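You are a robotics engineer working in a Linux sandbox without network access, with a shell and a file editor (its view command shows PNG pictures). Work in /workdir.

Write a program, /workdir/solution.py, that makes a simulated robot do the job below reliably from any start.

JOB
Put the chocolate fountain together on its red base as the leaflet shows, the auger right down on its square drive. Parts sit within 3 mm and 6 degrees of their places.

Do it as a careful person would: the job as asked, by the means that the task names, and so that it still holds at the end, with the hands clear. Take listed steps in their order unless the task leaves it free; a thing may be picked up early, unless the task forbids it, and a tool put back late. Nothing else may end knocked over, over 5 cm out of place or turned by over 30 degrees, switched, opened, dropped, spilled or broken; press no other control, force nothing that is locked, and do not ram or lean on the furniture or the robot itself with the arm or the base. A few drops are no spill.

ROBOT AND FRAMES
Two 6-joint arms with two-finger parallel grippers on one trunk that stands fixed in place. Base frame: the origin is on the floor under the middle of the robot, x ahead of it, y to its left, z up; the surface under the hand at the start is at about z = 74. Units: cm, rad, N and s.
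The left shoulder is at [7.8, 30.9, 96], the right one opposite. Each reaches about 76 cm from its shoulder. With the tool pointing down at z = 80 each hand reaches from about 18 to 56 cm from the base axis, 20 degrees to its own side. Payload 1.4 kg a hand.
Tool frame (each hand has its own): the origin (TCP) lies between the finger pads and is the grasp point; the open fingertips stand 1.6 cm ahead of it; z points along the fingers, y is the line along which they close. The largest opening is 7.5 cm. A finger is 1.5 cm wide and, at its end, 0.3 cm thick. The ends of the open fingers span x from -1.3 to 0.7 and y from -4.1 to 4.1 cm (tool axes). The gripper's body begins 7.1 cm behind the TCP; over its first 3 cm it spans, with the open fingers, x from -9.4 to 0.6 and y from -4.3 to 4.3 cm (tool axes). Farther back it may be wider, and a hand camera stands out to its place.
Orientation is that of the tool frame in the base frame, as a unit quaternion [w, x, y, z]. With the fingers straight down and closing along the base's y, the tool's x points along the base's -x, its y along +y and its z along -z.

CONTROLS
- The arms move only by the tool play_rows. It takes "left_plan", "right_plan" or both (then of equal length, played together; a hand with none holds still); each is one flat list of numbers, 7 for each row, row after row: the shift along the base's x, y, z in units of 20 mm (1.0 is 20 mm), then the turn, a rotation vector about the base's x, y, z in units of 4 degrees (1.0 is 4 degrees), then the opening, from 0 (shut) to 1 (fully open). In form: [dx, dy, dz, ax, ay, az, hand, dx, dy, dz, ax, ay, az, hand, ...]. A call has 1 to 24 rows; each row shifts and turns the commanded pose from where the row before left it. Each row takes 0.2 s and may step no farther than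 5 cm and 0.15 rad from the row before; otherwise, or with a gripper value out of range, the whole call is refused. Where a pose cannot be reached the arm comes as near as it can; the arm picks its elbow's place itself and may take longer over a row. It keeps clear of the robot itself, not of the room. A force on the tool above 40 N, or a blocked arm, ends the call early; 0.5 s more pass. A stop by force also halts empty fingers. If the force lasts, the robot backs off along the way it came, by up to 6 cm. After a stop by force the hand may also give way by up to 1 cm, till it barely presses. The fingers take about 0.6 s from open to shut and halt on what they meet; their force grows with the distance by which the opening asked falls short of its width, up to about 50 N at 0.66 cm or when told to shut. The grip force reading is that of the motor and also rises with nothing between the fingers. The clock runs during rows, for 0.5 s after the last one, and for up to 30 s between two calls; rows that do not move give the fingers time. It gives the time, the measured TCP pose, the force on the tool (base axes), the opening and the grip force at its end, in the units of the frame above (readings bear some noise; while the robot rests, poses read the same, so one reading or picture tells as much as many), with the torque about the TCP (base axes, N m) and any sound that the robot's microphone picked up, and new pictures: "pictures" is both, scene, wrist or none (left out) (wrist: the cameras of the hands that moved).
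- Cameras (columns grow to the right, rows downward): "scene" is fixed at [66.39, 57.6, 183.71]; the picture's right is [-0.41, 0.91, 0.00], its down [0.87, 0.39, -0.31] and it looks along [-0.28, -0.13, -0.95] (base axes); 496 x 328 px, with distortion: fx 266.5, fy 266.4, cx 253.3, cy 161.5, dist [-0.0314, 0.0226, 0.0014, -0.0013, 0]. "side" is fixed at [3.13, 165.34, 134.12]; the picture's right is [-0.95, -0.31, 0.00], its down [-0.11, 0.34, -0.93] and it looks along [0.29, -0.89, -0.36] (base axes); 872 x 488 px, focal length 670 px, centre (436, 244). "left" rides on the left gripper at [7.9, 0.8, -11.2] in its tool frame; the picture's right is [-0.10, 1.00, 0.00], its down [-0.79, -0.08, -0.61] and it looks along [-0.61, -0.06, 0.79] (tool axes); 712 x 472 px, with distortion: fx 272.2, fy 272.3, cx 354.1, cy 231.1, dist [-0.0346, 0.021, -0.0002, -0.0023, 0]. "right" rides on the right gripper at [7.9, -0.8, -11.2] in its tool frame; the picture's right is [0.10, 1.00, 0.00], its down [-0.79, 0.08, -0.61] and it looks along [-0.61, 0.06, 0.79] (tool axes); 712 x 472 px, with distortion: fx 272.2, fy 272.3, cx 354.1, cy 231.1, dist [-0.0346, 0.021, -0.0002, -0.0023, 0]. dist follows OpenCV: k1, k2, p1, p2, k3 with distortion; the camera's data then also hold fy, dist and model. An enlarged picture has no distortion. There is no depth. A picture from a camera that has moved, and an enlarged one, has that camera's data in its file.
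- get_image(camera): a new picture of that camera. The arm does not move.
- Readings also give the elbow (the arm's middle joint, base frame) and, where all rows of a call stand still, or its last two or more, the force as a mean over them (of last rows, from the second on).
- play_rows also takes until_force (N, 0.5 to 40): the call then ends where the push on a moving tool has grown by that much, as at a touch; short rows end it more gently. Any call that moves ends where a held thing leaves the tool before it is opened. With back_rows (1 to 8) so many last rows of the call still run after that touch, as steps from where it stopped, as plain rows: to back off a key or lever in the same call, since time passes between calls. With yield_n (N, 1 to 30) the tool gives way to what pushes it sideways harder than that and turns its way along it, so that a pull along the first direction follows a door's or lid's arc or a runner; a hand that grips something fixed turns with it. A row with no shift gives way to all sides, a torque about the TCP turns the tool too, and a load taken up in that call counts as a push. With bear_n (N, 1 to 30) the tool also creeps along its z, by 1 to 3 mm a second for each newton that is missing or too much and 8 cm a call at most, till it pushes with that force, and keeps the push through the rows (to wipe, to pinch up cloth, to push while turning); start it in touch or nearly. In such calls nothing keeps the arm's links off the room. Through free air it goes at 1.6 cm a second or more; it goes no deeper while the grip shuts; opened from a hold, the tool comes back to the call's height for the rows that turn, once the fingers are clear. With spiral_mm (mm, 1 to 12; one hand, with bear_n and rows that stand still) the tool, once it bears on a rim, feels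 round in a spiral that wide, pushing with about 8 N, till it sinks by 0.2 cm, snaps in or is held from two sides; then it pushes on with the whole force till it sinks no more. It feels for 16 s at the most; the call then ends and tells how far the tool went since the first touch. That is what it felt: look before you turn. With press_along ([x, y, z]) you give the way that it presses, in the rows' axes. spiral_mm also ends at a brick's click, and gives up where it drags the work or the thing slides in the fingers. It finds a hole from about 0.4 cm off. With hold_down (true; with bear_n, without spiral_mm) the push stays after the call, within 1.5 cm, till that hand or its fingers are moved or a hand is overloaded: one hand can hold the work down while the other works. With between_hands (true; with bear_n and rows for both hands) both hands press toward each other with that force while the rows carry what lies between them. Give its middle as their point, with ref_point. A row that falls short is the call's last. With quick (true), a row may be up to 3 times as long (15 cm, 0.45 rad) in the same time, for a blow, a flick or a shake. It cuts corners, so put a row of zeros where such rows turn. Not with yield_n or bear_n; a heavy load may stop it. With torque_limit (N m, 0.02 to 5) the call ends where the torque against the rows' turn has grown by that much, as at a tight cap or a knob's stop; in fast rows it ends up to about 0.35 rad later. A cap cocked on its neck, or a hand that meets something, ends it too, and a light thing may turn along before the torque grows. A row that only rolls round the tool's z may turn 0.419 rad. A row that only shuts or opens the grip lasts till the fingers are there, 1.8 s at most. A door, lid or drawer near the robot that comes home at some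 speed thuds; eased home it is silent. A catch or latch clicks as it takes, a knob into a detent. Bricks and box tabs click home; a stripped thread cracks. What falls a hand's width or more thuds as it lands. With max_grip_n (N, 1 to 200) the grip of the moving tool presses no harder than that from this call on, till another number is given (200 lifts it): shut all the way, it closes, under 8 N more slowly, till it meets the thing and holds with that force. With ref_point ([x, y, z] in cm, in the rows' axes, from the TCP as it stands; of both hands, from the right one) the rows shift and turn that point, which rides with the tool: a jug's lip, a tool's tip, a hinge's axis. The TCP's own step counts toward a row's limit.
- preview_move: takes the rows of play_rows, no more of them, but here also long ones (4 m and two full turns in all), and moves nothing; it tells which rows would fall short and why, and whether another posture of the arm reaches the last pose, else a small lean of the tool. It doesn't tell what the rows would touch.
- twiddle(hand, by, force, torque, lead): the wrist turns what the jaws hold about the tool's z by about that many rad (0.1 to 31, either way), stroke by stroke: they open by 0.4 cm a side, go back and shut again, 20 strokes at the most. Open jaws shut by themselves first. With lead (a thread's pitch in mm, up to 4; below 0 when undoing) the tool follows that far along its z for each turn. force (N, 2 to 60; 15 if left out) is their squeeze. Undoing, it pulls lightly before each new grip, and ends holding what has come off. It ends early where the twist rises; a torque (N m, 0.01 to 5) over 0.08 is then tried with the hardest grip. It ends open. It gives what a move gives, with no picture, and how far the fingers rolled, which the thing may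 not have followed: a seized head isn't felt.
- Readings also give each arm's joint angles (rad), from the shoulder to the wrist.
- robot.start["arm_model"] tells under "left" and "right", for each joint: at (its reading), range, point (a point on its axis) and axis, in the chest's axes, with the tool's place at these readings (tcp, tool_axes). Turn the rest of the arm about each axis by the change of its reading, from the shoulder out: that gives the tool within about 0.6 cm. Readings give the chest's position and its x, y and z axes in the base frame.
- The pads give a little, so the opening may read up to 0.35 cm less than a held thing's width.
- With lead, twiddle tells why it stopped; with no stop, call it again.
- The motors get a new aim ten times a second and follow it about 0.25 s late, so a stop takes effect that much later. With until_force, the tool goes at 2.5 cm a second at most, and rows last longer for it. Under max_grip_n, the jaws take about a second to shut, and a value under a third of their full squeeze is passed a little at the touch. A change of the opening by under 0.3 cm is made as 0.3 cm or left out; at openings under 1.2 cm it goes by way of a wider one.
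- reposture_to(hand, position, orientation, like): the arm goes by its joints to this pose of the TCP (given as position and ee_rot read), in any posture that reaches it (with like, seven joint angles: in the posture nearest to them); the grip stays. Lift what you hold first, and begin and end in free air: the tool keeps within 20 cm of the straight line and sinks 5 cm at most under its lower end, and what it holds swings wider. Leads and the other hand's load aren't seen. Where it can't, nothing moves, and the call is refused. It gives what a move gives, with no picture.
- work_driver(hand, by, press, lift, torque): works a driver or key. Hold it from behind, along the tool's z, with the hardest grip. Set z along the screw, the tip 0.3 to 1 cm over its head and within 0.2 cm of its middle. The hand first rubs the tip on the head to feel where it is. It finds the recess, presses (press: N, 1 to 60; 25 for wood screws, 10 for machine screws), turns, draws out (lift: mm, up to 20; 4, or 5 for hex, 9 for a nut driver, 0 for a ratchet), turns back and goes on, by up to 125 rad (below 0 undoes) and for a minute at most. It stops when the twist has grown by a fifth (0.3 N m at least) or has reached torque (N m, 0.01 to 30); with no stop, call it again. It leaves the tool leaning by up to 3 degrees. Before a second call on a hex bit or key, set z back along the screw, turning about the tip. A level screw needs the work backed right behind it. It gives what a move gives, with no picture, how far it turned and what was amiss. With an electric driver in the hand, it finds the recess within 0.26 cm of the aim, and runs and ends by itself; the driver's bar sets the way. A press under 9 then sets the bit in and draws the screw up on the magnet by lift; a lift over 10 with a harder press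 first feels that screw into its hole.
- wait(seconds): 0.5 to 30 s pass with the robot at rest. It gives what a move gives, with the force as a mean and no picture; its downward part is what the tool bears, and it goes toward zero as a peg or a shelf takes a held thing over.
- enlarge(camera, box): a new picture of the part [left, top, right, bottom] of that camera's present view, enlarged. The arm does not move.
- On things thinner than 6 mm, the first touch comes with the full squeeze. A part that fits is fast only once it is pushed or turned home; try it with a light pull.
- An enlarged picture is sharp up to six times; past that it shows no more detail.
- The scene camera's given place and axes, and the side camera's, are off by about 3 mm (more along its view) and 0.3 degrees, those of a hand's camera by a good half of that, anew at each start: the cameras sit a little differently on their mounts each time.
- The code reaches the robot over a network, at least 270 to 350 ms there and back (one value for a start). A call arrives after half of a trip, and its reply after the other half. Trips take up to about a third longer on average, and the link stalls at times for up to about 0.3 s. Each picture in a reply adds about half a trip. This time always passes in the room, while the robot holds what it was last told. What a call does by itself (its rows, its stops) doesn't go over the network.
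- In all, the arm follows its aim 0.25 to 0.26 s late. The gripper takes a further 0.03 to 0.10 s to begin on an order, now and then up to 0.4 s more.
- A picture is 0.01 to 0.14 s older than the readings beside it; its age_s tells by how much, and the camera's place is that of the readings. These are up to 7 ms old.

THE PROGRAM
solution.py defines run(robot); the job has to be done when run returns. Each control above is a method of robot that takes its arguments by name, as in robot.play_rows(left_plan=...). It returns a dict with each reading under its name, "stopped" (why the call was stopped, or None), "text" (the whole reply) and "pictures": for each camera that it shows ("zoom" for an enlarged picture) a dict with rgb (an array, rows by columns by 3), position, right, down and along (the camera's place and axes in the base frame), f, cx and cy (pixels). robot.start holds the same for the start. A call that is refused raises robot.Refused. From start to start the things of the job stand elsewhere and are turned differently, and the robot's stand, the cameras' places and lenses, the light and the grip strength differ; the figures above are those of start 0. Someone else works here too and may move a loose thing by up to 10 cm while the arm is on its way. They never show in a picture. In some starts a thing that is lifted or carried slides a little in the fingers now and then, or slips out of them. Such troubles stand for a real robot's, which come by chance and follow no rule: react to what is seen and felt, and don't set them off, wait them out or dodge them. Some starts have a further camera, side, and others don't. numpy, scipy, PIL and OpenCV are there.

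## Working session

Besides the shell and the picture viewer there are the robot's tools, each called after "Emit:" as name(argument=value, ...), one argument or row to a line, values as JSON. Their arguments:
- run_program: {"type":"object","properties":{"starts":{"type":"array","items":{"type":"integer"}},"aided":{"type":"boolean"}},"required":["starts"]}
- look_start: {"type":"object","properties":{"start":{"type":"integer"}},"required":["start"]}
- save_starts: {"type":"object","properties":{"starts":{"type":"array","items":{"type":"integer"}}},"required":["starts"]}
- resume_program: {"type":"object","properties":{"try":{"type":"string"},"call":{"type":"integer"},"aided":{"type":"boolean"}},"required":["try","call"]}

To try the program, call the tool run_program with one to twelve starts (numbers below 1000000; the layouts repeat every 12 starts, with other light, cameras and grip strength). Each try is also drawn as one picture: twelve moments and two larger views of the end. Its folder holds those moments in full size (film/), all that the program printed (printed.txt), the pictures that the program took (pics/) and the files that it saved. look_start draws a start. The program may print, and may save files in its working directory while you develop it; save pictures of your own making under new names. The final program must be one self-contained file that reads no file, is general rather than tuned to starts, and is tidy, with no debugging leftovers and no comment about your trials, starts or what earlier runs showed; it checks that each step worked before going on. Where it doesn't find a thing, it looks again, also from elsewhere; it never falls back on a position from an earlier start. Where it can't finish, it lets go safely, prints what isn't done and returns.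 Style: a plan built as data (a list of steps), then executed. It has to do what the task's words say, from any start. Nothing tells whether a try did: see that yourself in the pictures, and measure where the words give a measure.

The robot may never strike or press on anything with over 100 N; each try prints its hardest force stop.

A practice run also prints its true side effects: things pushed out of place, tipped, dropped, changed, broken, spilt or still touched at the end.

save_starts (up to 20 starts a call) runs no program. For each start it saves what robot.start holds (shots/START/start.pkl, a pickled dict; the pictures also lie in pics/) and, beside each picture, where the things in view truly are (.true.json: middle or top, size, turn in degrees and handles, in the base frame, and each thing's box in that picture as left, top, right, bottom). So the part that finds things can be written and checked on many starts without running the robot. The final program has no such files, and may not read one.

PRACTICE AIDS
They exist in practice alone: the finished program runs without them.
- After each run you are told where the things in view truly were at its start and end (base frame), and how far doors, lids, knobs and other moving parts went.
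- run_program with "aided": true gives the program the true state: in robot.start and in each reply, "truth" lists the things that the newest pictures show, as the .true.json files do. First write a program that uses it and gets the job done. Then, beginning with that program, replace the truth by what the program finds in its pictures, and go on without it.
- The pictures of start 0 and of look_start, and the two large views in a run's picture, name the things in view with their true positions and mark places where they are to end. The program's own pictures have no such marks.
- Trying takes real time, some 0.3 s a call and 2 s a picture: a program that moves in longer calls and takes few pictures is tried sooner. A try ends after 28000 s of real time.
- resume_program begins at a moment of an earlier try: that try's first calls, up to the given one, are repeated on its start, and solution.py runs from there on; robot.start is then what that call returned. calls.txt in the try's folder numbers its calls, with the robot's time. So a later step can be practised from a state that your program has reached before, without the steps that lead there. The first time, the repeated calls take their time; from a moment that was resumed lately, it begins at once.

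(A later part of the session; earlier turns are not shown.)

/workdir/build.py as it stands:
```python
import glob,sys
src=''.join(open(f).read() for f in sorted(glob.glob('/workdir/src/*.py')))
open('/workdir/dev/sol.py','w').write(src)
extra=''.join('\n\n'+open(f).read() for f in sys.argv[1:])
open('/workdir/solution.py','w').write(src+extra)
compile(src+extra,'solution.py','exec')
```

Emit:
run_program(
  starts=[144,146,147,150,151,236,153,154,155,135,98,224],
  aided=true,
)

```text
start 144: the program ran to its end; ended at 379 s after 215 calls; force stops 0; side effects: none; picture: runs/028_start144/film.png
truly, at the start (base frame, cm): fountain base middle [38.1, 51.8, 79.1], turned -83.0 degrees; fountain bowl middle [35.5, 72.9, 76.1], turned -176.0 degrees; fountain auger middle [27.3, 23.1, 83.2], turned -87.0 degrees; fountain tower middle [22.8, 52.8, 81.7], turned -172.0 degrees; large fountain tier middle [40.7, 34.6, 75.6], turned -90.0 degrees; middle fountain tier middle [48.8, 14.4, 75.6], turned -132.0 degrees; small fountain tier middle [58.2, 49.8, 75.6], turned -110.0 degrees; fountain crown middle [52.2, 83.7, 75.3], turned -61.0 degrees; peg board middle [27.0, 28.1, 75.1], turned -87.0 degrees
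truly, at the end (base frame, cm): fountain base middle [45.7, 53.7, 79.1], turned -87.0 degrees; fountain bowl middle [46.1, 53.8, 83.1], turned 154.0 degrees; fountain auger middle [46.2, 53.8, 91.0], turned 3.0 degrees; fountain tower middle [22.8, 52.8, 81.7], turned -172.0 degrees; large fountain tier middle [40.7, 34.6, 75.6], turned -90.0 degrees; middle fountain tier middle [48.8, 14.4, 75.6], turned -132.0 degrees; small fountain tier middle [52.8, 27.6, 75.6], turned -110.0 degrees; fountain crown middle [46.6, 72.9, 75.3], turned -43.0 degrees; press barrel middle [28.5, -66.0, 79.0], turned -90.0 degrees
bowl: the base has been moved
INJECTED push to [60.4 86.8] 78.7
Not fitted: tower, large, middle, small, crown (TEST ENDS: auger is on)
real 653s calls 215 cpu 75 {'play_rows': 308, 'get_image': 123, 'enlarge': 35, 'wait': 68}

start 146: the program ran to its end; ended at 339 s after 176 calls; force stops 0; side effects: none; picture: runs/028_start146/film.png
truly, at the start (base frame, cm): fountain base middle [48.0, 9.7, 79.1], turned -132.0 degrees; fountain bowl middle [64.5, 26.2, 76.1], turned 38.0 degrees; fountain auger middle [22.9, -8.3, 83.2], turned -146.0 degrees; fountain tower middle [29.9, -6.7, 82.7], turned -142.0 degrees; large fountain tier middle [55.5, -18.7, 75.6], turned 54.0 degrees; middle fountain tier middle [36.3, -24.3, 75.6], turned -126.0 degrees; small fountain tier middle [64.1, -6.4, 75.6], turned -42.0 degrees; fountain crown middle [76.1, 10.3, 75.3], turned 43.0 degrees
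truly, at the end (base frame, cm): fountain base middle [48.0, 9.7, 79.1], turned -132.0 degrees; fountain bowl middle [48.3, 9.4, 83.1], turned 14.0 degrees; fountain auger middle [48.3, 9.5, 91.0], turned -131.0 degrees; fountain tower middle [29.9, -6.7, 82.7], turned -143.0 degrees; large fountain tier middle [55.5, -18.7, 75.6], turned 54.0 degrees; middle fountain tier middle [36.3, -24.3, 75.6], turned -126.0 degrees; small fountain tier middle [64.1, -6.4, 75.6], turned -42.0 degrees; fountain crown middle [71.4, 24.1, 75.3], turned 50.0 degrees; star die middle [-18.0, -66.8, 77.1], turned -135.0 degrees; leaflet middle [-1.5, -93.2, 87.3], turned -135.0 degrees; parts block middle [-21.6, -70.4, 75.5], turned -135.0 degrees; barrel seal middle [-21.6, -54.8, 74.2], turned -135.0 degrees
INJECTED push to [83.9 15.8] 79.2
auger: the crown has been moved
Not fitted: tower, large, middle, small, crown (TEST ENDS: auger is on)
real 634s calls 176 cpu 77 {'play_rows': 314, 'get_image': 106, 'enlarge': 18, 'wait': 65}

start 147: the program ran to its end; ended at 389 s after 225 calls; force stops 0; side effects: none; picture: runs/028_start147/film.png
truly, at the start (base frame, cm): fountain base middle [51.5, 6.5, 79.1], turned -137.0 degrees; fountain bowl middle [66.6, 25.4, 76.1], turned -53.0 degrees; fountain auger middle [25.8, -5.8, 83.2], turned -138.0 degrees; fountain tower middle [43.3, 17.0, 81.7], turned -29.0 degrees; large fountain tier middle [41.3, -15.1, 75.6], turned -130.0 degrees; middle fountain tier middle [34.6, -35.8, 75.6], turned -20.0 degrees; small fountain tier middle [66.3, -7.0, 75.6], turned 131.0 degrees; fountain crown middle [72.9, 3.8, 75.3], turned 77.0 degrees; peg board middle [29.5, -2.5, 75.1], turned -138.0 degrees
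truly, at the end (base frame, cm): fountain base middle [49.6, 1.8, 79.1], turned -137.0 degrees; fountain bowl middle [49.9, 1.5, 83.1], turned -79.0 degrees; fountain auger middle [49.9, 1.5, 91.0], turned -139.0 degrees; fountain tower middle [43.3, 17.0, 81.7], turned -29.0 degrees; large fountain tier middle [41.3, -15.1, 75.6], turned -130.0 degrees; middle fountain tier middle [34.6, -35.8, 75.6], turned -20.0 degrees; small fountain tier middle [66.3, -7.0, 75.6], turned 131.0 degrees; fountain crown middle [63.5, 23.1, 75.3], turned 118.0 degrees; star die middle [-18.0, -66.8, 77.1], turned -135.0 degrees; leaflet middle [-1.5, -93.2, 87.3], turned -135.0 degrees
bowl: the base has been moved
INJECTED push to [79.5  1.2] 78.9
auger: the crown is not where it was
Not fitted: tower, large, middle, small, crown (TEST ENDS: auger is on)
real 636s calls 225 cpu 74 {'play_rows': 309, 'get_image': 98, 'enlarge': 39, 'wait': 71}

start 150: the program ran to its end; ended at 319 s after 168 calls; force stops 0; side effects: none; picture: runs/028_start150/film.png
truly, at the start (base frame, cm): fountain base middle [51.9, 10.7, 79.1], turned 39.0 degrees; fountain bowl middle [67.6, 28.7, 76.1], turned -38.0 degrees; fountain auger middle [27.9, -6.1, 83.2], turned -137.0 degrees; fountain tower middle [35.1, 4.7, 82.7], turned 51.0 degrees; large fountain tier middle [46.0, -13.8, 75.6], turned 53.0 degrees; middle fountain tier middle [32.3, -24.1, 75.6], turned -140.0 degrees; small fountain tier middle [66.8, -5.7, 75.6], turned -74.0 degrees; fountain crown middle [77.7, 12.2, 75.3], turned 136.0 degrees; peg board middle [31.6, -2.6, 75.1], turned -137.0 degrees
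truly, at the end (base frame, cm): fountain base middle [51.9, 10.7, 79.1], turned 39.0 degrees; fountain bowl middle [51.7, 11.0, 83.1], turned -59.0 degrees; fountain auger middle [51.6, 11.0, 91.0], turned -143.0 degrees; fountain tower middle [35.2, 4.8, 82.7], turned 51.0 degrees; large fountain tier middle [46.0, -13.8, 75.6], turned 53.0 degrees; middle fountain tier middle [32.3, -24.1, 75.6], turned -140.0 degrees; small fountain tier middle [66.8, -5.7, 75.6], turned -74.0 degrees; fountain crown middle [66.5, 21.9, 75.3], turned 115.0 degrees; leaflet middle [-1.5, -93.2, 87.3], turned -135.0 degrees; parts block middle [-21.6, -70.4, 75.5], turned -135.0 degrees
INJECTED push to [85.1 16.9] 80.1
Not fitted: tower, large, middle, small, crown (TEST ENDS: auger is on)
real 575s calls 168 cpu 73 {'play_rows': 272, 'get_image': 107, 'enlarge': 19, 'wait': 61}

start 151: the program ran to its end; ended at 326 s after 192 calls; force stops 0; side effects: none; picture: runs/028_start151/film.png
truly, at the start (base frame, cm): fountain base middle [50.8, 9.1, 79.1], turned -153.0 degrees; fountain bowl middle [65.5, 29.1, 76.1], turned 169.0 degrees; fountain auger middle [25.7, -5.8, 83.2], turned -132.0 degrees; fountain tower middle [36.5, -10.5, 81.7], turned -136.0 degrees; large fountain tier middle [46.0, -18.9, 75.6], turned -39.0 degrees; middle fountain tier middle [31.0, -32.0, 75.6], turned -162.0 degrees; small fountain tier middle [69.0, -0.3, 75.6], turned -9.0 degrees; fountain crown middle [79.7, 19.5, 75.3], turned 136.0 degrees; peg board middle [29.1, -2.1, 75.1], turned -132.0 degrees
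truly, at the end (base frame, cm): fountain base middle [50.8, 9.1, 79.1], turned -153.0 degrees; fountain bowl middle [51.0, 8.7, 83.1], turned 144.0 degrees; fountain auger middle [51.0, 8.7, 91.0], turned -64.0 degrees; fountain tower middle [36.5, -10.5, 81.7], turned -136.0 degrees; large fountain tier middle [46.0, -18.9, 75.6], turned -39.0 degrees; middle fountain tier middle [31.0, -32.0, 75.6], turned -162.0 degrees; small fountain tier middle [69.0, -0.3, 75.6], turned -9.0 degrees; fountain crown middle [65.8, 20.2, 75.3], turned 157.0 degrees; star die middle [-18.0, -66.8, 77.1], turned -135.0 degrees; leaflet middle [-1.5, -93.2, 87.3], turned -135.0 degrees; parts block middle [-21.6, -70.4, 75.5], turned -135.0 degrees
INJECTED push to [85.1 10.2] 81.5
Not fitted: tower, large, middle, small, crown (TEST ENDS: auger is on)
real 569s calls 192 cpu 51 {'play_rows': 287, 'get_image': 104, 'enlarge': 26, 'wait': 67}

start 236: the program ran to its end; ended at 405 s after 221 calls; force stops 0; side effects: none; picture: runs/028_start236/film.png
truly, at the start (base frame, cm): fountain base middle [46.9, 8.8, 79.1], turned -134.0 degrees; fountain bowl middle [65.7, 29.3, 76.1], turned 164.0 degrees; fountain auger middle [27.2, -6.2, 83.2], turned -164.0 degrees; fountain tower middle [33.1, -24.3, 76.2], turned 177.0 degrees; large fountain tier middle [54.5, -17.1, 75.6], turned 119.0 degrees; middle fountain tier middle [24.2, -22.1, 75.6], turned 136.0 degrees; small fountain tier middle [68.8, 2.8, 75.6], turned -6.0 degrees; fountain crown middle [79.8, 19.3, 75.3], turned -39.0 degrees; peg board middle [32.0, -4.9, 75.1], turned -164.0 degrees
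truly, at the end (base frame, cm): fountain base middle [46.9, 8.8, 79.1], turned -134.0 degrees; fountain bowl middle [47.3, 8.5, 83.1], turned 139.0 degrees; fountain auger middle [47.3, 8.5, 91.0], turned -136.0 degrees; fountain tower middle [33.1, -24.3, 76.2], turned 177.0 degrees; large fountain tier middle [54.5, -17.1, 75.6], turned 119.0 degrees; middle fountain tier middle [24.2, -22.1, 75.6], turned 136.0 degrees; small fountain tier middle [68.8, 2.8, 75.6], turned -6.0 degrees; fountain crown middle [62.5, 19.5, 75.3], turned -52.0 degrees; star die middle [-18.0, -66.8, 77.1], turned -135.0 degrees; barrel seal middle [-21.6, -54.8, 74.2], turned -135.0 degrees; leaflet middle [-1.5, -93.2, 87.3], turned -135.0 degrees; parts block middle [-21.6, -70.4, 75.5], turned -135.0 degrees
INJECTED push to [86.4 14.2] 82.0
Not fitted: tower, large, middle, small, crown (TEST ENDS: auger is on)
real 707s calls 221 cpu 102 {'play_rows': 294, 'get_image': 105, 'enlarge': 89, 'wait': 69}

start 153: the program ran to its end; ended at 321 s after 176 calls; force stops 0; side effects: none; picture: runs/028_start153/film.png
truly, at the start (base frame, cm): fountain base middle [40.2, 46.8, 79.1], turned -85.0 degrees; fountain bowl middle [38.3, 78.7, 76.1], turned -77.0 degrees; fountain auger middle [33.2, 16.6, 83.2], turned -91.0 degrees; fountain tower middle [31.0, 23.3, 82.7], turned -71.0 degrees; large fountain tier middle [52.9, 27.9, 75.6], turned -117.0 degrees; middle fountain tier middle [53.1, 9.6, 75.6], turned -76.0 degrees; small fountain tier middle [58.9, 50.2, 75.6], turned -63.0 degrees; fountain crown middle [58.1, 78.1, 75.3], turned 77.0 degrees; barrel seal middle [33.5, -49.0, 74.2], turned -90.0 degrees; star die middle [44.5, -55.0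, 77.1], turned -90.0 degrees; parts block middle [44.5, -60.0, 75.5], turned -90.0 degrees; press piston middle [33.5, -60.0, 75.5], turned -90.0 degrees; press barrel middle [33.5, -71.0, 79.0], turned -90.0 degrees; peg board middle [33.3, 21.6, 75.1], turned -91.0 degrees
truly, at the end (base frame, cm): fountain base middle [40.2, 46.8, 79.1], turned -85.0 degrees; fountain bowl middle [40.6, 46.9, 83.1], turned -111.0 degrees; fountain auger middle [40.6, 46.9, 91.0], turned -84.0 degrees; fountain tower middle [31.0, 23.4, 82.7], turned -71.0 degrees; large fountain tier middle [52.9, 27.9, 75.6], turned -117.0 degrees; middle fountain tier middle [53.1, 9.6, 75.6], turned -76.0 degrees; small fountain tier middle [58.9, 50.2, 75.6], turned -63.0 degrees; fountain crown middle [48.0, 70.6, 75.3], turned 81.0 degrees
INJECTED push to [66.5 82.2] 79.9
Not fitted: tower, large, middle, small, crown (TEST ENDS: auger is on)
real 598s calls 176 cpu 75 {'play_rows': 281, 'get_image': 111, 'enlarge': 25, 'wait': 61}

start 154: the program ran to its end; ended at 377 s after 198 calls; force stops 0; side effects: none; picture: runs/028_start154/film.png
truly, at the start (base frame, cm): fountain base middle [51.1, 6.9, 79.1], turned -136.0 degrees; fountain bowl middle [63.6, 27.8, 76.1], turned -84.0 degrees; fountain auger middle [26.9, -7.4, 83.2], turned -160.0 degrees; fountain tower middle [41.0, 17.0, 81.7], turned 178.0 degrees; large fountain tier middle [48.6, -17.8, 75.6], turned 52.0 degrees; middle fountain tier middle [36.9, -30.7, 75.6], turned 127.0 degrees; small fountain tier middle [63.9, -3.8, 75.6], turned 174.0 degrees; fountain crown middle [73.0, 8.0, 75.3], turned -134.0 degrees; peg board middle [31.6, -5.7, 75.1], turned -160.0 degrees
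truly, at the end (base frame, cm): fountain base middle [51.1, 6.9, 79.1], turned -136.0 degrees; fountain bowl middle [51.4, 6.6, 83.1], turned -109.0 degrees; fountain auger middle [51.4, 6.6, 91.0], turned -136.0 degrees; fountain tower middle [41.0, 17.0, 81.7], turned 178.0 degrees; large fountain tier middle [48.6, -17.8, 75.6], turned 52.0 degrees; middle fountain tier middle [36.9, -30.7, 75.6], turned 127.0 degrees; small fountain tier middle [63.9, -3.8, 75.6], turned 174.0 degrees; fountain crown middle [63.1, 19.7, 75.3], turned -156.0 degrees; star die middle [-18.0, -66.8, 77.1], turned -135.0 degrees; leaflet middle [-1.5, -93.2, 87.3], turned -135.0 degrees; parts block middle [-21.6, -70.4, 75.5], turned -135.0 degrees
INJECTED push to [82.   8.8] 78.9
Not fitted: tower, large, middle, small, crown (TEST ENDS: auger is on)
real 676s calls 198 cpu 86 {'play_rows': 320, 'get_image': 124, 'enlarge': 38, 'wait': 71}

start 155: the program ran to its end; ended at 342 s after 195 calls; force stops 0; side effects: none; picture: runs/028_start155/film.png
truly, at the start (base frame, cm): fountain base middle [53.6, 8.4, 79.1], turned 137.0 degrees; fountain bowl middle [69.0, 24.9, 76.1], turned -146.0 degrees; fountain auger middle [24.4, -9.0, 83.2], turned -134.0 degrees; fountain tower middle [34.1, 10.3, 81.7], turned -176.0 degrees; large fountain tier middle [51.6, -16.4, 75.6], turned -138.0 degrees; middle fountain tier middle [40.1, -26.7, 75.6], turned -126.0 degrees; small fountain tier middle [64.3, -7.7, 75.6], turned -155.0 degrees; fountain crown middle [71.4, 0.7, 75.3], turned -75.0 degrees; peg board middle [27.9, -5.4, 75.1], turned -134.0 degrees
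truly, at the end (base frame, cm): fountain base middle [53.6, 8.4, 79.1], turned 137.0 degrees; fountain bowl middle [53.3, 8.1, 83.1], turned -167.0 degrees; fountain auger middle [53.4, 8.1, 91.0], turned -135.0 degrees; fountain tower middle [34.1, 10.3, 81.7], turned -176.0 degrees; large fountain tier middle [51.6, -16.4, 75.6], turned -138.0 degrees; middle fountain tier middle [40.1, -26.7, 75.6], turned -126.0 degrees; small fountain tier middle [64.3, -7.7, 75.6], turned -155.0 degrees; fountain crown middle [65.4, 20.5, 75.3], turned -100.0 degrees; leaflet middle [-1.5, -93.2, 87.3], turned -135.0 degrees; parts block middle [-21.6, -70.4, 75.5], turned -135.0 degrees
INJECTED push to [79.5 -2. ] 80.2
Not fitted: tower, large, middle, small, crown (TEST ENDS: auger is on)
real 580s calls 195 cpu 54 {'play_rows': 278, 'get_image': 113, 'enlarge': 29, 'wait': 68}

start 135: the program ran to its end; ended at 331 s after 183 calls; force stops 0; side effects: none; picture: runs/028_start135/film.png
truly, at the start (base frame, cm): fountain base middle [51.5, 6.5, 79.1], turned -137.0 degrees; fountain bowl middle [66.6, 25.4, 76.1], turned -53.0 degrees; fountain auger middle [25.8, -5.8, 83.2], turned -138.0 degrees; fountain tower middle [43.3, 17.0, 81.7], turned -29.0 degrees; large fountain tier middle [41.3, -15.1, 75.6], turned -130.0 degrees; middle fountain tier middle [34.6, -35.8, 75.6], turned -20.0 degrees; small fountain tier middle [66.3, -7.0, 75.6], turned 131.0 degrees; fountain crown middle [72.9, 3.8, 75.3], turned 77.0 degrees; peg board middle [29.5, -2.5, 75.1], turned -138.0 degrees
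truly, at the end (base frame, cm): fountain base middle [51.5, 6.5, 79.1], turned -137.0 degrees; fountain bowl middle [51.7, 6.2, 83.1], turned -83.0 degrees; fountain auger middle [51.7, 6.2, 91.0], turned -136.0 degrees; fountain tower middle [43.3, 17.0, 81.7], turned -29.0 degrees; large fountain tier middle [41.3, -15.1, 75.6], turned -130.0 degrees; middle fountain tier middle [34.6, -35.8, 75.6], turned -20.0 degrees; small fountain tier middle [66.3, -7.0, 75.6], turned 131.0 degrees; fountain crown middle [60.8, 21.2, 75.3], turned 63.0 degrees; star die middle [-18.0, -66.8, 77.1], turned -135.0 degrees; leaflet middle [-1.5, -93.2, 87.3], turned -135.0 degrees; parts block middle [-21.6, -70.4, 75.5], turned -135.0 degrees
INJECTED push to [80.3  0.7] 79.9
Not fitted: tower, large, middle, small, crown (TEST ENDS: auger is on)
real 603s calls 183 cpu 83 {'play_rows': 277, 'get_image': 110, 'enlarge': 38, 'wait': 59}

start 98: the program ran to its end; ended at 321 s after 190 calls; force stops 0; side effects: none; picture: runs/028_start98/film.png
truly, at the start (base frame, cm): fountain base middle [48.0, 9.7, 79.1], turned -132.0 degrees; fountain bowl middle [64.5, 26.2, 76.1], turned 38.0 degrees; fountain auger middle [22.9, -8.3, 83.2], turned -146.0 degrees; fountain tower middle [29.9, -6.7, 82.7], turned -142.0 degrees; large fountain tier middle [55.5, -18.7, 75.6], turned 54.0 degrees; middle fountain tier middle [36.3, -24.3, 75.6], turned -126.0 degrees; small fountain tier middle [64.1, -6.4, 75.6], turned -42.0 degrees; fountain crown middle [76.1, 10.3, 75.3], turned 43.0 degrees; peg board middle [27.0, -5.4, 75.1], turned -146.0 degrees
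truly, at the end (base frame, cm): fountain base middle [48.0, 9.7, 79.1], turned -132.0 degrees; fountain bowl middle [48.3, 9.5, 83.1], turned 15.0 degrees; fountain auger middle [48.4, 9.5, 91.0], turned -132.0 degrees; fountain tower middle [29.9, -6.7, 82.7], turned -143.0 degrees; large fountain tier middle [55.5, -18.7, 75.6], turned 54.0 degrees; middle fountain tier middle [36.3, -24.3, 75.6], turned -126.0 degrees; small fountain tier middle [64.1, -6.4, 75.6], turned -42.0 degrees; fountain crown middle [68.8, 22.8, 75.3], turned 54.0 degrees; star die middle [-18.0, -66.8, 77.1], turned -135.0 degrees; leaflet middle [-1.5, -93.2, 87.3], turned -135.0 degrees; parts block middle [-21.6, -70.4, 75.5], turned -135.0 degrees; barrel seal middle [-21.6, -54.8, 74.2], turned -135.0 degrees
INJECTED push to [84.8 16. ] 80.1
Not fitted: tower, large, middle, small, crown (TEST ENDS: auger is on)
real 542s calls 190 cpu 52 {'play_rows': 269, 'get_image': 103, 'enlarge': 26, 'wait': 62}

start 224: the program ran to its end; ended at 454 s after 305 calls; force stops 0; side effects: none; picture: runs/028_start224/film.png
truly, at the start (base frame, cm): fountain base middle [46.9, 8.8, 79.1], turned -134.0 degrees; fountain bowl middle [65.7, 29.3, 76.1], turned 164.0 degrees; fountain auger middle [27.2, -6.2, 83.2], turned -164.0 degrees; fountain tower middle [33.1, -24.3, 76.2], turned 177.0 degrees; large fountain tier middle [54.5, -17.1, 75.6], turned 119.0 degrees; middle fountain tier middle [24.2, -22.1, 75.6], turned 136.0 degrees; small fountain tier middle [68.8, 2.8, 75.6], turned -6.0 degrees; fountain crown middle [79.8, 19.3, 75.3], turned -39.0 degrees; peg board middle [32.0, -4.9, 75.1], turned -164.0 degrees
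truly, at the end (base frame, cm): fountain base middle [52.5, 1.2, 79.1], turned -133.0 degrees; fountain bowl middle [52.8, 0.8, 83.1], turned 134.0 degrees; fountain auger middle [52.9, 0.9, 91.0], turned -136.0 degrees; fountain tower middle [33.1, -24.3, 76.2], turned 177.0 degrees; large fountain tier middle [54.5, -17.1, 75.6], turned 119.0 degrees; middle fountain tier middle [24.2, -22.1, 75.6], turned 136.0 degrees; small fountain tier middle [53.1, 21.0, 75.6], turned 23.0 degrees; fountain crown middle [64.8, 23.8, 75.3], turned -43.0 degrees; star die middle [-18.0, -66.8, 77.1], turned -135.0 degrees; barrel seal middle [-21.6, -54.8, 74.2], turned -135.0 degrees; leaflet middle [-1.5, -93.2, 87.3], turned -135.0 degrees; parts block middle [-21.6, -70.4, 75.5], turned -135.0 degrees
bowl: the base has been moved
INJECTED push to [87.4 14.8] 82.8
Not fitted: tower, large, middle, small, crown (TEST ENDS: auger is on)
real 810s calls 305 cpu 80 {'play_rows': 348, 'get_image': 118, 'enlarge': 134, 'wait': 86}
```

```bash
cd /workdir && ls && ls runs | tail -15 && python3 build.py dev/hook.py && wc -l src/*.py solution.py
```

```text
build.py
dev
mont.py
pics
runs
shots
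solution.py
src
start0
027_start142
027_start143
027_start224
028_start135
028_start144
028_start146
028_start147
028_start150
028_start151
028_start153
028_start154
028_start155
028_start224
028_start236
028_start98
   106 src/a_geometry.py
   194 src/b_shapes.py
   312 src/c_vision.py
    77 src/d_chain.py
    66 src/d_plan.py
   246 src/e_arm.py
   301 src/f_planner.py
   349 src/g_world.py
   393 src/h_skills.py
    79 src/z_run.py
  2237 solution.py
  4360 total
```

```bash
cd /workdir && cat src/h_skills.py
```

```text
# ------------------------------------------------------------ getting about

def perch(arm, bearing):
    """A pose high up and close to the shoulder."""
    return pose(arm.chain.hub * [1, 1, 0] + [30 * np.cos(bearing), 30 * np.sin(bearing), 111],
                tool_axes(bearing, 35 * DEG))


def vantage(arm, point, poses, distance, aside=0, slant=17):
    """A free tool pose from which the hand's camera shows a point clear of the fingers."""
    sight, tools, costs = rot([0, -17 * DEG, 0]) @ UP, [], []
    for tilt, turn, far in product(range(-32, 73, 8), range(-45, 46, 15), (1, 1.2, 1.45, 1.8)):
        R = tool_axes(bearing_of(arm, point) + turn * DEG, tilt * DEG)
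        tools.append(pose(point - R @ (far * distance * sight + arm.mount[:3, 3]), R))
        costs.append(0.05 * abs(abs(tilt - 17) - slant) + 0.01 * abs(tilt)
                     + 0.03 * abs(turn - aside) + 4 * (far - 1))
    tools = np.array(tools)
    costs = costs + strain(arm, tools)
    costs[room(arm, tools, arm.width, poses, load=arm.burden).min(0) < arm.margin + 0.5] = np.inf
    if not np.isfinite(costs).any():
        raise Setback(f"the {arm.side} hand cannot look there")
    return tools[costs.argmin()]


class Hands:
    """The moves and looks that all the work is made of."""

    def __init__(self, robot):
        self.world = World(robot)
        self.arms, self.poses = self.world.arms, self.world.poses
        self.parked = {}

    def go(self, arm, goal):
        """Travel clear of the things, with the other arm out of the way."""
        for other in self.arms:
            if other is not arm and other not in self.parked:
                self.park(other)
        try:
            self.travel(arm, goal)
        except Setback:
            arm.shunned.append(goal)
            raise
        self.glance()

    def travel(self, arm, goal):
        self.parked.pop(arm, None)
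        arm.follow(route(arm, goal, self.poses))

    def park(self, arm, bearing=95):
        """Swing an arm out to its own side."""
        if self.parked.get(arm) == bearing:
            return
        rest, start = perch(arm, np.sign(arm.chain.hub[1]) * bearing * DEG), arm.tool
        if self.world.ground:
            self.travel(arm, rest)
        else:
            high = perch(arm, bearing_of(arm, start[:3, 3]))
            arm.follow(np.vstack([arm.line(start, high, 3), arm.line(high, rest, 3.5)]))
        self.parked[arm] = bearing

    def glance(self):
        """Check with the scene camera that no loose thing has been moved."""
        world, view = self.world, self.world.scene_view()
        for name in world.loose:
            group = world.group(name)
            fit = Fit(view, [(SHAPES[each], self.poses[each]) for each in group],
                      looseness(name, self.poses[name]), world.others(*group)).search()
            if fit.count > 25 and fit.support < GOOD and self.chase(name, "scene", view):
                raise Setback(f"the {name} has been moved")

    def look(self, arm, wanted=None, least=0.7 * GOOD):
        """Look with a hand, and follow up things that are no longer where they were."""
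        view, fits = self.world.look(arm)
        for name in self.world.loose:
            group = self.world.group(name)
            seen, needed = [fits[each] for each in group if each in fits], wanted in group
            plain = sum(fit.count for fit in seen) > (25 if needed else 70) and name != "board"
            if plain and max(fit.merit for fit in seen) < (least if needed else 0.7 * GOOD):
                if self.chase(name, None, view, needed) and (needed or not arm.load):
                    raise Setback(f"the {name} has been moved")
                if needed:
                    raise Lost(name, self.poses[name])
        return view

    def chase(self, name, camera, view, needed=False):
        """Seek a thing round the place where it should have been; tells if it is found anew."""
        before = middle_of(name, self.poses[name])
        fit = self.world.hunt(name, camera, view, before, 11)
        found = fit and (needed or fit.merit > GOOD + 0.1
                         and np.linalg.norm(middle_of(name, fit.pose) - before) > 1.5)
        if found:
            self.world.adopt(name, fit)
        return found

    def view_of(self, arm, name, distance, aside=0, slant=17):
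        """Go and look at a thing with a hand."""
        middle = middle_of(name, self.poses[name])
        self.go(arm, vantage(arm, middle, self.poses, distance, aside, slant))
        return self.look(arm, name)

    def calibrate(self, arm, name):
        """Learn an arm's errors from some looks before it goes near anything."""
        if arm.margin > Arm.CLOSE:
            for aside in (-25, 25):
                self.view_of(arm, name, 36, aside)
            arm.margin = Arm.CLOSE

    def seek(self, swivels):
        """Seek the missing things: with the scene camera, the arms aside, then with the hands."""
        world = self.world
        for bearing in swivels:
            if world.missing:
                for arm in self.arms:
                    self.park(arm, bearing)
                world.survey("scene", world.scene_view(), askew=bearing != swivels[0])
        world.missing = [name for name in world.missing if name != "board"]
        for aside, arm in product((30, -30), self.arms):
            if world.missing and self.poses:
                places = world.hints(world.missing[0]) + [T[:3, 3] for T in self.poses.values()]
                with suppress(Setback):
                    self.go(arm, vantage(arm, places[0], self.poses, 45, aside))
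                    world.survey(arm.side, world.look(arm)[0], askew=aside < 0)

    def find(self):
        """Make sure that it is known where everything is."""
        for arm in self.arms:
            if arm.load and self.world.missing:
                with suppress(Setback):
                    self.go(arm, arm.lifted)
                    self.world.survey("scene", self.world.scene_view())
        for swivels in (95, 135, 60), (110, 75):
            self.seek(swivels)
        if self.world.missing:
            raise Stuck("cannot find the " + ", ".join(self.world.missing))
        self.world.ground = self.world.ground or ground_of(self.poses)


# ------------------------------------------------------------ handling parts

class Job(Hands):
    """Taking parts, moving them about the table and fitting them."""

    def close_in(self, step, choice):
        """Bring the open fingers round a part, looking on the way."""
        arm, name = choice.arm, step.part
        for share in (0.35, 0, 0, 0):
            self.look(arm, name, 0.9 * GOOD)
            start, goal = arm.tool[:3, 3], self.poses[name] @ choice.grasp
            if strain(arm, goal[None], 0.15 if share else -0.15)[0] == np.inf:
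                raise Setback(f"the {name} is out of reach for that grasp")
            if share:
                arm.move(backed(goal, share), 1.5)
            else:
                arm.settle(goal, choice.grip.touch)
                if np.linalg.norm(arm.tool[:3, 3] - start) < 0.6:
                    break

    def take(self, step, choice):
        """Grip a part and lift it free."""
        arm, name, grip = choice.arm, step.part, choice.grip
        self.calibrate(arm, name)
        arm.open_to(gape(grip))
        entry = backed(self.poses[name] @ choice.grasp)
        self.go(arm, entry)
        try:
            self.close_in(step, choice)
            T = self.poses[name]
            hold = inv(arm.tool) @ T
            arm.open_to(0)
            if abs(arm.width - grip.width + 0.15) > min(0.45, 0.55 * grip.width):
                raise Setback(f"the {name} is not between the fingers")
        except Setback:
            arm.shunned.append(entry)
            arm.open_to(gape(grip))
            arm.move(entry, 1.2)
            raise
        rise = rise_of(step, T, self.poses)
        arm.load, arm.grip = name, grip
        arm.hold = hold = shifted(hold, [0, -apply(hold, grip.point)[1], 0])
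        self.world.remove(name)
        arm.lifted = shifted(arm.tool, rise * UP)
        arm.move(arm.lifted, 0.8)
        self.look(arm)
        slid = np.linalg.norm(apply(arm.hold, grip.point) - apply(hold, grip.point))
        if slid > 0.8 and T[2, 3] < TABLE + 4 and not step.twists:
            self.lower(arm, T)
            raise Setback(f"the {name} has slid in the fingers")

    def let_go(self, arm):
        """Open the fingers and draw the hand away."""
        arm.relax()
        arm.load = None
        arm.open_to(gape(arm.grip))
        arm.move(backed(arm.tool), 1.2)

    def lower(self, arm, spot):
        """Let the held part down on the table, let go and see where it is."""
        name = arm.load
        arm.carry(shifted(spot, 0.6 * UP))
        arm.carry(shifted(spot, -0.3 * UP), 0.4, learn=False)
        self.world.put(name, pose([*arm.held[:2, 3], spot[2, 3]], spot[:3, :3]))
        self.let_go(arm)
        self.look(arm, name)

    def set_down(self, arm, spot):
        """Carry the held part to a pose on the table and leave it there."""
        cost, turn = best_turn(arm, STEPS[arm.load], spot, self.poses)
        if cost == np.inf:
            raise Setback(f"the {arm.load} cannot be put there as it is held")
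        self.go(arm, shifted(spot @ turn, 2.6 * UP) @ inv(arm.hold))
        self.look(arm)
        self.lower(arm, spot @ turn)

    def put_away(self, arm):
        """Set the held part down wherever the hand can."""
        spot = Prospect(self.arms, STEPS[arm.load], self.poses).refuge(arm, self.world.ground)
        if spot is None:
            raise Setback(f"there is no place to put the {arm.load} down")
        self.set_down(arm, spot)

    def release(self, arm):
        """Lower the held part onto whatever is under it, and let go."""
        start = arm.held
        with suppress(Setback):
            self.sink(arm, lambda height: shifted(start, (TABLE + height - start[2, 3]) * UP), 0)
        self.let_go(arm)

    def read_drive(self, arm):
        """Read from close by how the square drive is turned."""
        for aside in (0, 30, -30):
            if "drive" not in self.poses:
                top = self.poses["base"][:3, 3] + 9.5 * UP
                self.go(arm, vantage(arm, top, self.poses, 20, aside))
                view = self.look(arm, "base")
                T = pose(self.poses["base"][:3, 3] + 8.7 * UP)
                fit = self.world.read_turn(arm, view, "drive", T, TURNS[:9],
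                                           spread([0.12, 0.12, 0.05], 0.2))
                if fit.merit > 0.8 * GOOD:
                    self.world.fix("drive", pose(T[:3, 3], rot(yaw(fit.pose) * UP)))

    def read_twirl(self, arm, name):
        """Read from the side how a part is turned round its axis."""
        view = self.view_of(arm, name, 25, slant=45 if lean(self.poses[name]) < 0.5 else 17)
        T = self.poses[name]
        fit = self.world.read_turn(arm, view, name, T, TURNS[::3], spread(0.3, 0.2))
        if fit.merit > GOOD:
            self.world.put(name, pose([*fit.pose[:2, 3], T[2, 3]], fit.pose[:3, :3]),
                           looseness(name, T) / 9)

    def choose(self, step, far):
        """The best grasp for a part, if possible by the arm that is nearest to some far parts."""
        nearest = [[min(self.arms, key=partial(range_of, T=self.poses[s.part]))] for s in far]
        for arms in [*nearest, self.arms]:
            choice = Prospect(arms, step, self.poses).direct(self.poses[step.part])
            if choice.cost < np.inf:
                return choice
        raise Lost(step.part, self.poses[step.part], "cannot be taken as it seems to lie")

    def fetch(self, step, far):
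        """Take a part by a grasp that can put it in its place; gives the arm."""
        choice = self.choose(step, far)
        self.calibrate(choice.arm, "base")
        if step.twists:
            self.read_drive(choice.arm)
            self.read_twirl(choice.arm, step.part)
            choice = self.choose(step, far)
        self.take(step, choice)
        return choice.arm

    def rake(self, arm, step):
        """Draw a part nearer, with the held part's foot in its opening."""
        name = step.part
        choice, spot = Prospect(self.arms, step, self.poses).haul(arm, self.world.ground)
        if spot is None:
            return

        def hook(height):
            return shifted(choice.grasp, self.poses[name][:3, 3] + height * UP)

        way = (spot - self.poses[name])[:3, 3] * [1, 1, 0]
        length = np.linalg.norm(way)
        self.go(arm, shifted(hook(2), way * min(1, 11 / length)) @ inv(arm.hold))
        for height in (3, 1.5, 0):
            self.look(arm, name)
            arm.carry(hook(height), 0.5 * max(height, 1.4))
        strokes = 1 + int(length / 7)
        try:
            for _ in range(strokes):
                self.world.put(name, shifted(self.poses[name], way / strokes))
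                arm.carry(hook(0), 0.9)
                self.look(arm, name)
                self.glance()
        finally:
            arm.move(shifted(arm.tool, 3 * UP), 0.8)

    def stand_off(self, arm, tool):
        """A pose short of another, from where the load does not hide what is under that one."""
        back = -unit(tool[:3, 2] * [1, 1, 0])
        tools = np.array([shifted(tool, far * back + high * UP)
                          for far in (10, 7, 4, 0) for high in (2, 5, 0)])
        fine = np.isfinite(strain(arm, tools)) & (
            room(arm, tools, arm.width, self.poses, load=arm.burden).min(0) > 1.4)
        return tools[fine.argmax()] if fine.any() else tool

    def seat(self, arm, step):
        """Bring the held part over the base, lower it through each narrow place and let go."""
        cost, turn = seating_turn(arm, step, self.poses)
        if cost == np.inf:
            raise Setback(f"the {step.part} cannot be put in its place as it is held")

        def place(height, twist=0):
            T = shifted(seat_of(step, self.poses), (height - step.seat) * UP)
            return T @ turn @ spun(twist * DEG)[0]

        above = step.gates[0][0] + 1.6
        self.go(arm, self.stand_off(arm, place(above) @ inv(arm.hold)))
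        self.look(arm, "base")
        self.go(arm, place(above) @ inv(arm.hold))
        try:
            for gate in step.gates:
                self.thread(arm, step, place, *gate)
        except Setback:
            if arm.load:  # Otherwise it has slipped, and may well have fallen into its place.
                arm.carry(shifted(arm.held, max((place(above) - arm.held)[2, 3], 0.1) * UP))
                raise
        self.world.fix(step.part, pose(place(step.seat)[:3, 3], rot(yaw(arm.held) * UP)))
        self.let_go(arm)
        self.inspect(arm, step)

    def sink(self, arm, place, height, stroke=1.3, learn=True):
        """Lower the held part in strokes; tells whether it got there without catching."""
        start = (arm.held - place(0))[2, 3]
        count = int(np.ceil(max(start - height, 0) / stroke))
        for aim in np.linspace(start, height, count + 1)[1:]:
            arm.carry(place(aim), learn=learn)
            if (arm.held - place(aim))[2, 3] > 0.45:
                return False
        return True

    def thread(self, arm, step, place, gate, leeway):
        """Pass a narrow place, and go home if it is the last.

        The joints run true only while they keep their direction, so the part glides down on its
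        aim, and goes back up for a fresh run if it is off the axis or catches.
        """
        last = gate == step.gates[-1][0]
        for attempt in range(14):
            twists = step.twists or (0,)
            aimed = partial(place, twist=twists[attempt % len(twists)])
            self.sink(arm, aimed, gate + 1.6)
            self.look(arm, "base")
            for height in (1.1, 0.7, 0.35) if last else (0.7,):
                arm.carry(aimed(gate + height))
            if np.hypot(*(arm.held - aimed(0))[:2, 3]) < leeway * (1.1 + 0.15 * attempt):
                arm.carry(aimed(gate - 0.6), learn=False)
                if last:
                    self.look(arm)
                through = (arm.held - aimed(gate))[2, 3] < -0.25
                if through and (not last or self.home(arm, step, aimed)):
                    return
            arm.carry(aimed(gate + 1.9))
        raise Setback(f"the {step.part} does not go down")

    def home(self, arm, step, place):
        """Press the held part lightly to its seat; tells whether it is there."""
        self.sink(arm, place, step.seat + 0.2, learn=False)
        for press in (0.2, 0.5):
            arm.carry(place(step.seat - press), learn=False)
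            self.look(arm)
            if (arm.held - place(step.seat))[2, 3] < 0.2 and lean(arm.held) < 4 * DEG:
                return True
        return False

    def inspect(self, arm, step):
        """Check with the fingers clear that a part sits in its place."""
        name, view = step.part, self.look(arm)
        T, others = self.poses[name], self.world.others(name)
        for rise in (0, *(gate - step.seat for gate, _ in step.gates)):
            doubt = spread([0.12, 0.12, 0.6], [3, 3, 0]) * (4 if rise else 1) + twirl(name, T)
            fit = Fit(view, [(SHAPES[name], shifted(T, rise * UP))], doubt, others).search()
            if fit.count < 40 and not rise:
                return
            if fit.merit > (GOOD if rise else 0.8 * GOOD):
                break
        else:
            self.world.remove(name)
            raise Lost(name, T)
        if abs(fit.pose - T)[2, 3] > 0.35 or lean(fit.pose) > 5 * DEG:
            self.world.remove(name)
            self.world.put(name, fit.pose, spread(0.2, 1))
            raise Setback(f"the {name} does not sit in its place")
```

```bash
cd /workdir && cat src/d_plan.py src/z_run.py
```

```text
# ---------------------------------------------------------------- the plan

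# A grip: a point of the part, the point between the fingers that goes there, the part's width
# at that point, the hand's tilts from the part's axis (the most favoured first) and its rolls.
Grip = namedtuple("Grip", "point touch width tilts rolls", defaults=[(0,)])
CORNER, PAD, TIP, PINCH = (0.7, 0, 1.6), (-0.2, 0, 0.5), (0, 0, 1.1), (0, 0, 1.45)

# A step: the part, what it goes on, the height of its foot over the base's when it is home and
# at the narrow places on the way down (with the leeway there), the grips for fitting it, spare
# grips that will do for moving it about the table and, for a square fit, the turns to try.
Step = namedtuple("Step", "part onto seat gates grips spares twists", defaults=[[], ()])

PLAN = [
    Step("bowl", "base", 7.0, [(10.0, 0.13)],
         [Grip(0.65 * UP, CORNER, 3.3, (38, 44, 30, 50, 20, 56))],
         [Grip((-8.8, 0, 3.0), PINCH, 0.65, (10, 16, 22, 28, 34), (90, -90))]),
    Step("auger", "bowl", 8.8, [(10.0, 0.12)],
         [Grip(14.9 * UP, PAD, 1.04, (32, 25, 40, 15, 48, 56, 5)),
          Grip(14.6 * UP, TIP, 1.04, (58, 66, 75))],
         [Grip(14.4 * UP, TIP, 1.04, (90, -90, 115, -115, -65)),
          *(Grip(z * UP, TIP, 2.2, (90, -90, 60, -60, 120, -120)) for z in (11, 7.5, 4))],
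         twists=(0, 0, 0, 7, -7, 0, 15, -15, 23, -23, 31, -31, 39, -39)),
    Step("tower", "bowl", 7.4, [(25.2, 0.35), (8.8, 0.13)],
         [Grip(10.6 * UP, PAD, 3.8, (45, 51, 38, 57, 65, 75))],
         [Grip(7.2 * UP, PAD, 4.3, (90, -90, 120, -120, -60))]),
    Step("large", "tower", 11.3, [(25.2, 0.4), (14.5, 0.1)],
         [Grip(2.25 * UP, CORNER, 5.1, (54, 58, 45, 30, 15))]),
    Step("middle", "tower", 14.45, [(25.2, 0.4), (17.55, 0.1)],
         [Grip(2.25 * UP, CORNER, 4.6, (45, 52, 38, 58, 25, 10))]),
    Step("small", "tower", 17.5, [(25.2, 0.4), (21.1, 0.1)],
         [Grip(2.25 * UP, CORNER, 4.1, (45, 52, 38, 56, 60, 25, 10))]),
    Step("crown", "tower", 21.7, [(25.2, 0.4), (22.8, 0.1)],
         [Grip(2.7 * UP, PAD, 5.4, (42, 48, 34, 54, 22, 10, 65))],
         [Grip((-2.1, 0, 1.95), PINCH, 0.65, (38, 44, 50, 55, 60, 65, 70), (90, -90)),
          Grip(0.6 * UP, TIP, 4.1, (-124, 130, -130, 90, -90))]),
]
STEPS = {step.part: step for step in PLAN}

# The part that, on the way to its place, draws in those that stand out of reach.
RAKE = "auger"

# How parts lie on their sides: the height of the middle of the foot, and the tilt.
SIDE = {"auger": (1.2, 90), "tower": (2.83, 94.4), "crown": (2.0, 76.5)}
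UPRIGHT = spun(0)


def lying(name, by):
    height, tilt = SIDE[name]
    return spun(np.arange(0, 360, by) * DEG) @ pose(height * UP, rot([0, tilt * DEG, 0]))


def propped(name):
    """Poses with one side of the foot on the table and the other up on something."""
    edge = np.array([SHAPES[name].r[1], 0, 0])
    return np.array([turn @ about(edge, rot([0, tilt * DEG, 0]))
                     for tilt in (12, 24) for turn in spun(TURNS[::3])])


def is_propped(T):
    return 5 * DEG < lean(T) < 45 * DEG


def middle_of(name, T):
    return apply(T, SHAPES[name].height / 2 * UP)


# -------------------------------------------------------------- the whole job

def detours(job, steps):
    """The moves for parts that might not go straight to their places when their turn comes."""
    for step in steps:
        prospect, T = Prospect(job.arms, step, job.poses), job.poses[step.part]
        risk = prospect.worst(T)
        if risk > prospect.least + 6:
            choice, spot = prospect.detour(job.world.ground, due=step is steps[0])
            if choice.cost < HOPELESS and (prospect.direct(T).cost == np.inf
                                           or max(choice.cost, prospect.worst(spot)) < risk):
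                yield step, choice, spot


def stranded(job, steps):
    """Those of the later steps whose parts stand out of reach, when it is the rake's turn."""
    for step in steps[1:] if steps[0].part == RAKE else ():
        T = job.poses[step.part]
        if (step.part != "tower" and abs(T[2, 2]) > 0.9
                and min(range_of(arm, T) for arm in job.arms) > 68
                and Prospect(job.arms, step, job.poses).worst(T) == np.inf):
            yield step


def attempt(job, steps):
    """One go at the first of some steps, from whatever state the things are in."""
    step = steps[0]
    job.find()
    arm = next((arm for arm in job.arms if arm.load), None)
    if arm and (arm.load != step.part or seating_turn(arm, step, job.poses)[0] == np.inf
                or any(detours(job, steps[1:]))):
        job.put_away(arm)
    if not (arm and arm.load):
        for moved, choice, spot in detours(job, steps):
            job.take(moved, choice)
            job.set_down(choice.arm, spot)
        arm = job.fetch(step, list(stranded(job, steps)))
    for far in stranded(job, steps):
        job.rake(arm, far)
    job.seat(arm, step)


def carry_out(job, steps):
    """Do the first of some steps, trying again after setbacks."""
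    for arm in job.arms:
        arm.shunned.clear()
    for _ in range(12):
        try:
            return attempt(job, steps)
        except Setback as setback:
            print(f"{steps[0].part}: {setback}")
            if isinstance(setback, Lost):
                job.world.lose(setback.name, setback.last)
    raise Stuck("too many setbacks")


def clear_hands(job):
    """Put down whatever is still held, and swing the arms aside."""
    for arm in job.arms:
        for way in job.put_away, job.put_away, job.release:
            with suppress(Setback):
                if arm.load:
                    way(arm)
    for arm in job.arms * 2:
        with suppress(Setback):
            job.park(arm)


def run(robot):
    job, steps = Job(robot), list(PLAN)
    try:
        while steps:
            carry_out(job, steps)
            steps.pop(0)
    except (Stuck, robot.Refused) as reason:
        print(f"Not fitted: {', '.join(step.part for step in steps)} ({reason})")
    clear_hands(job)
```

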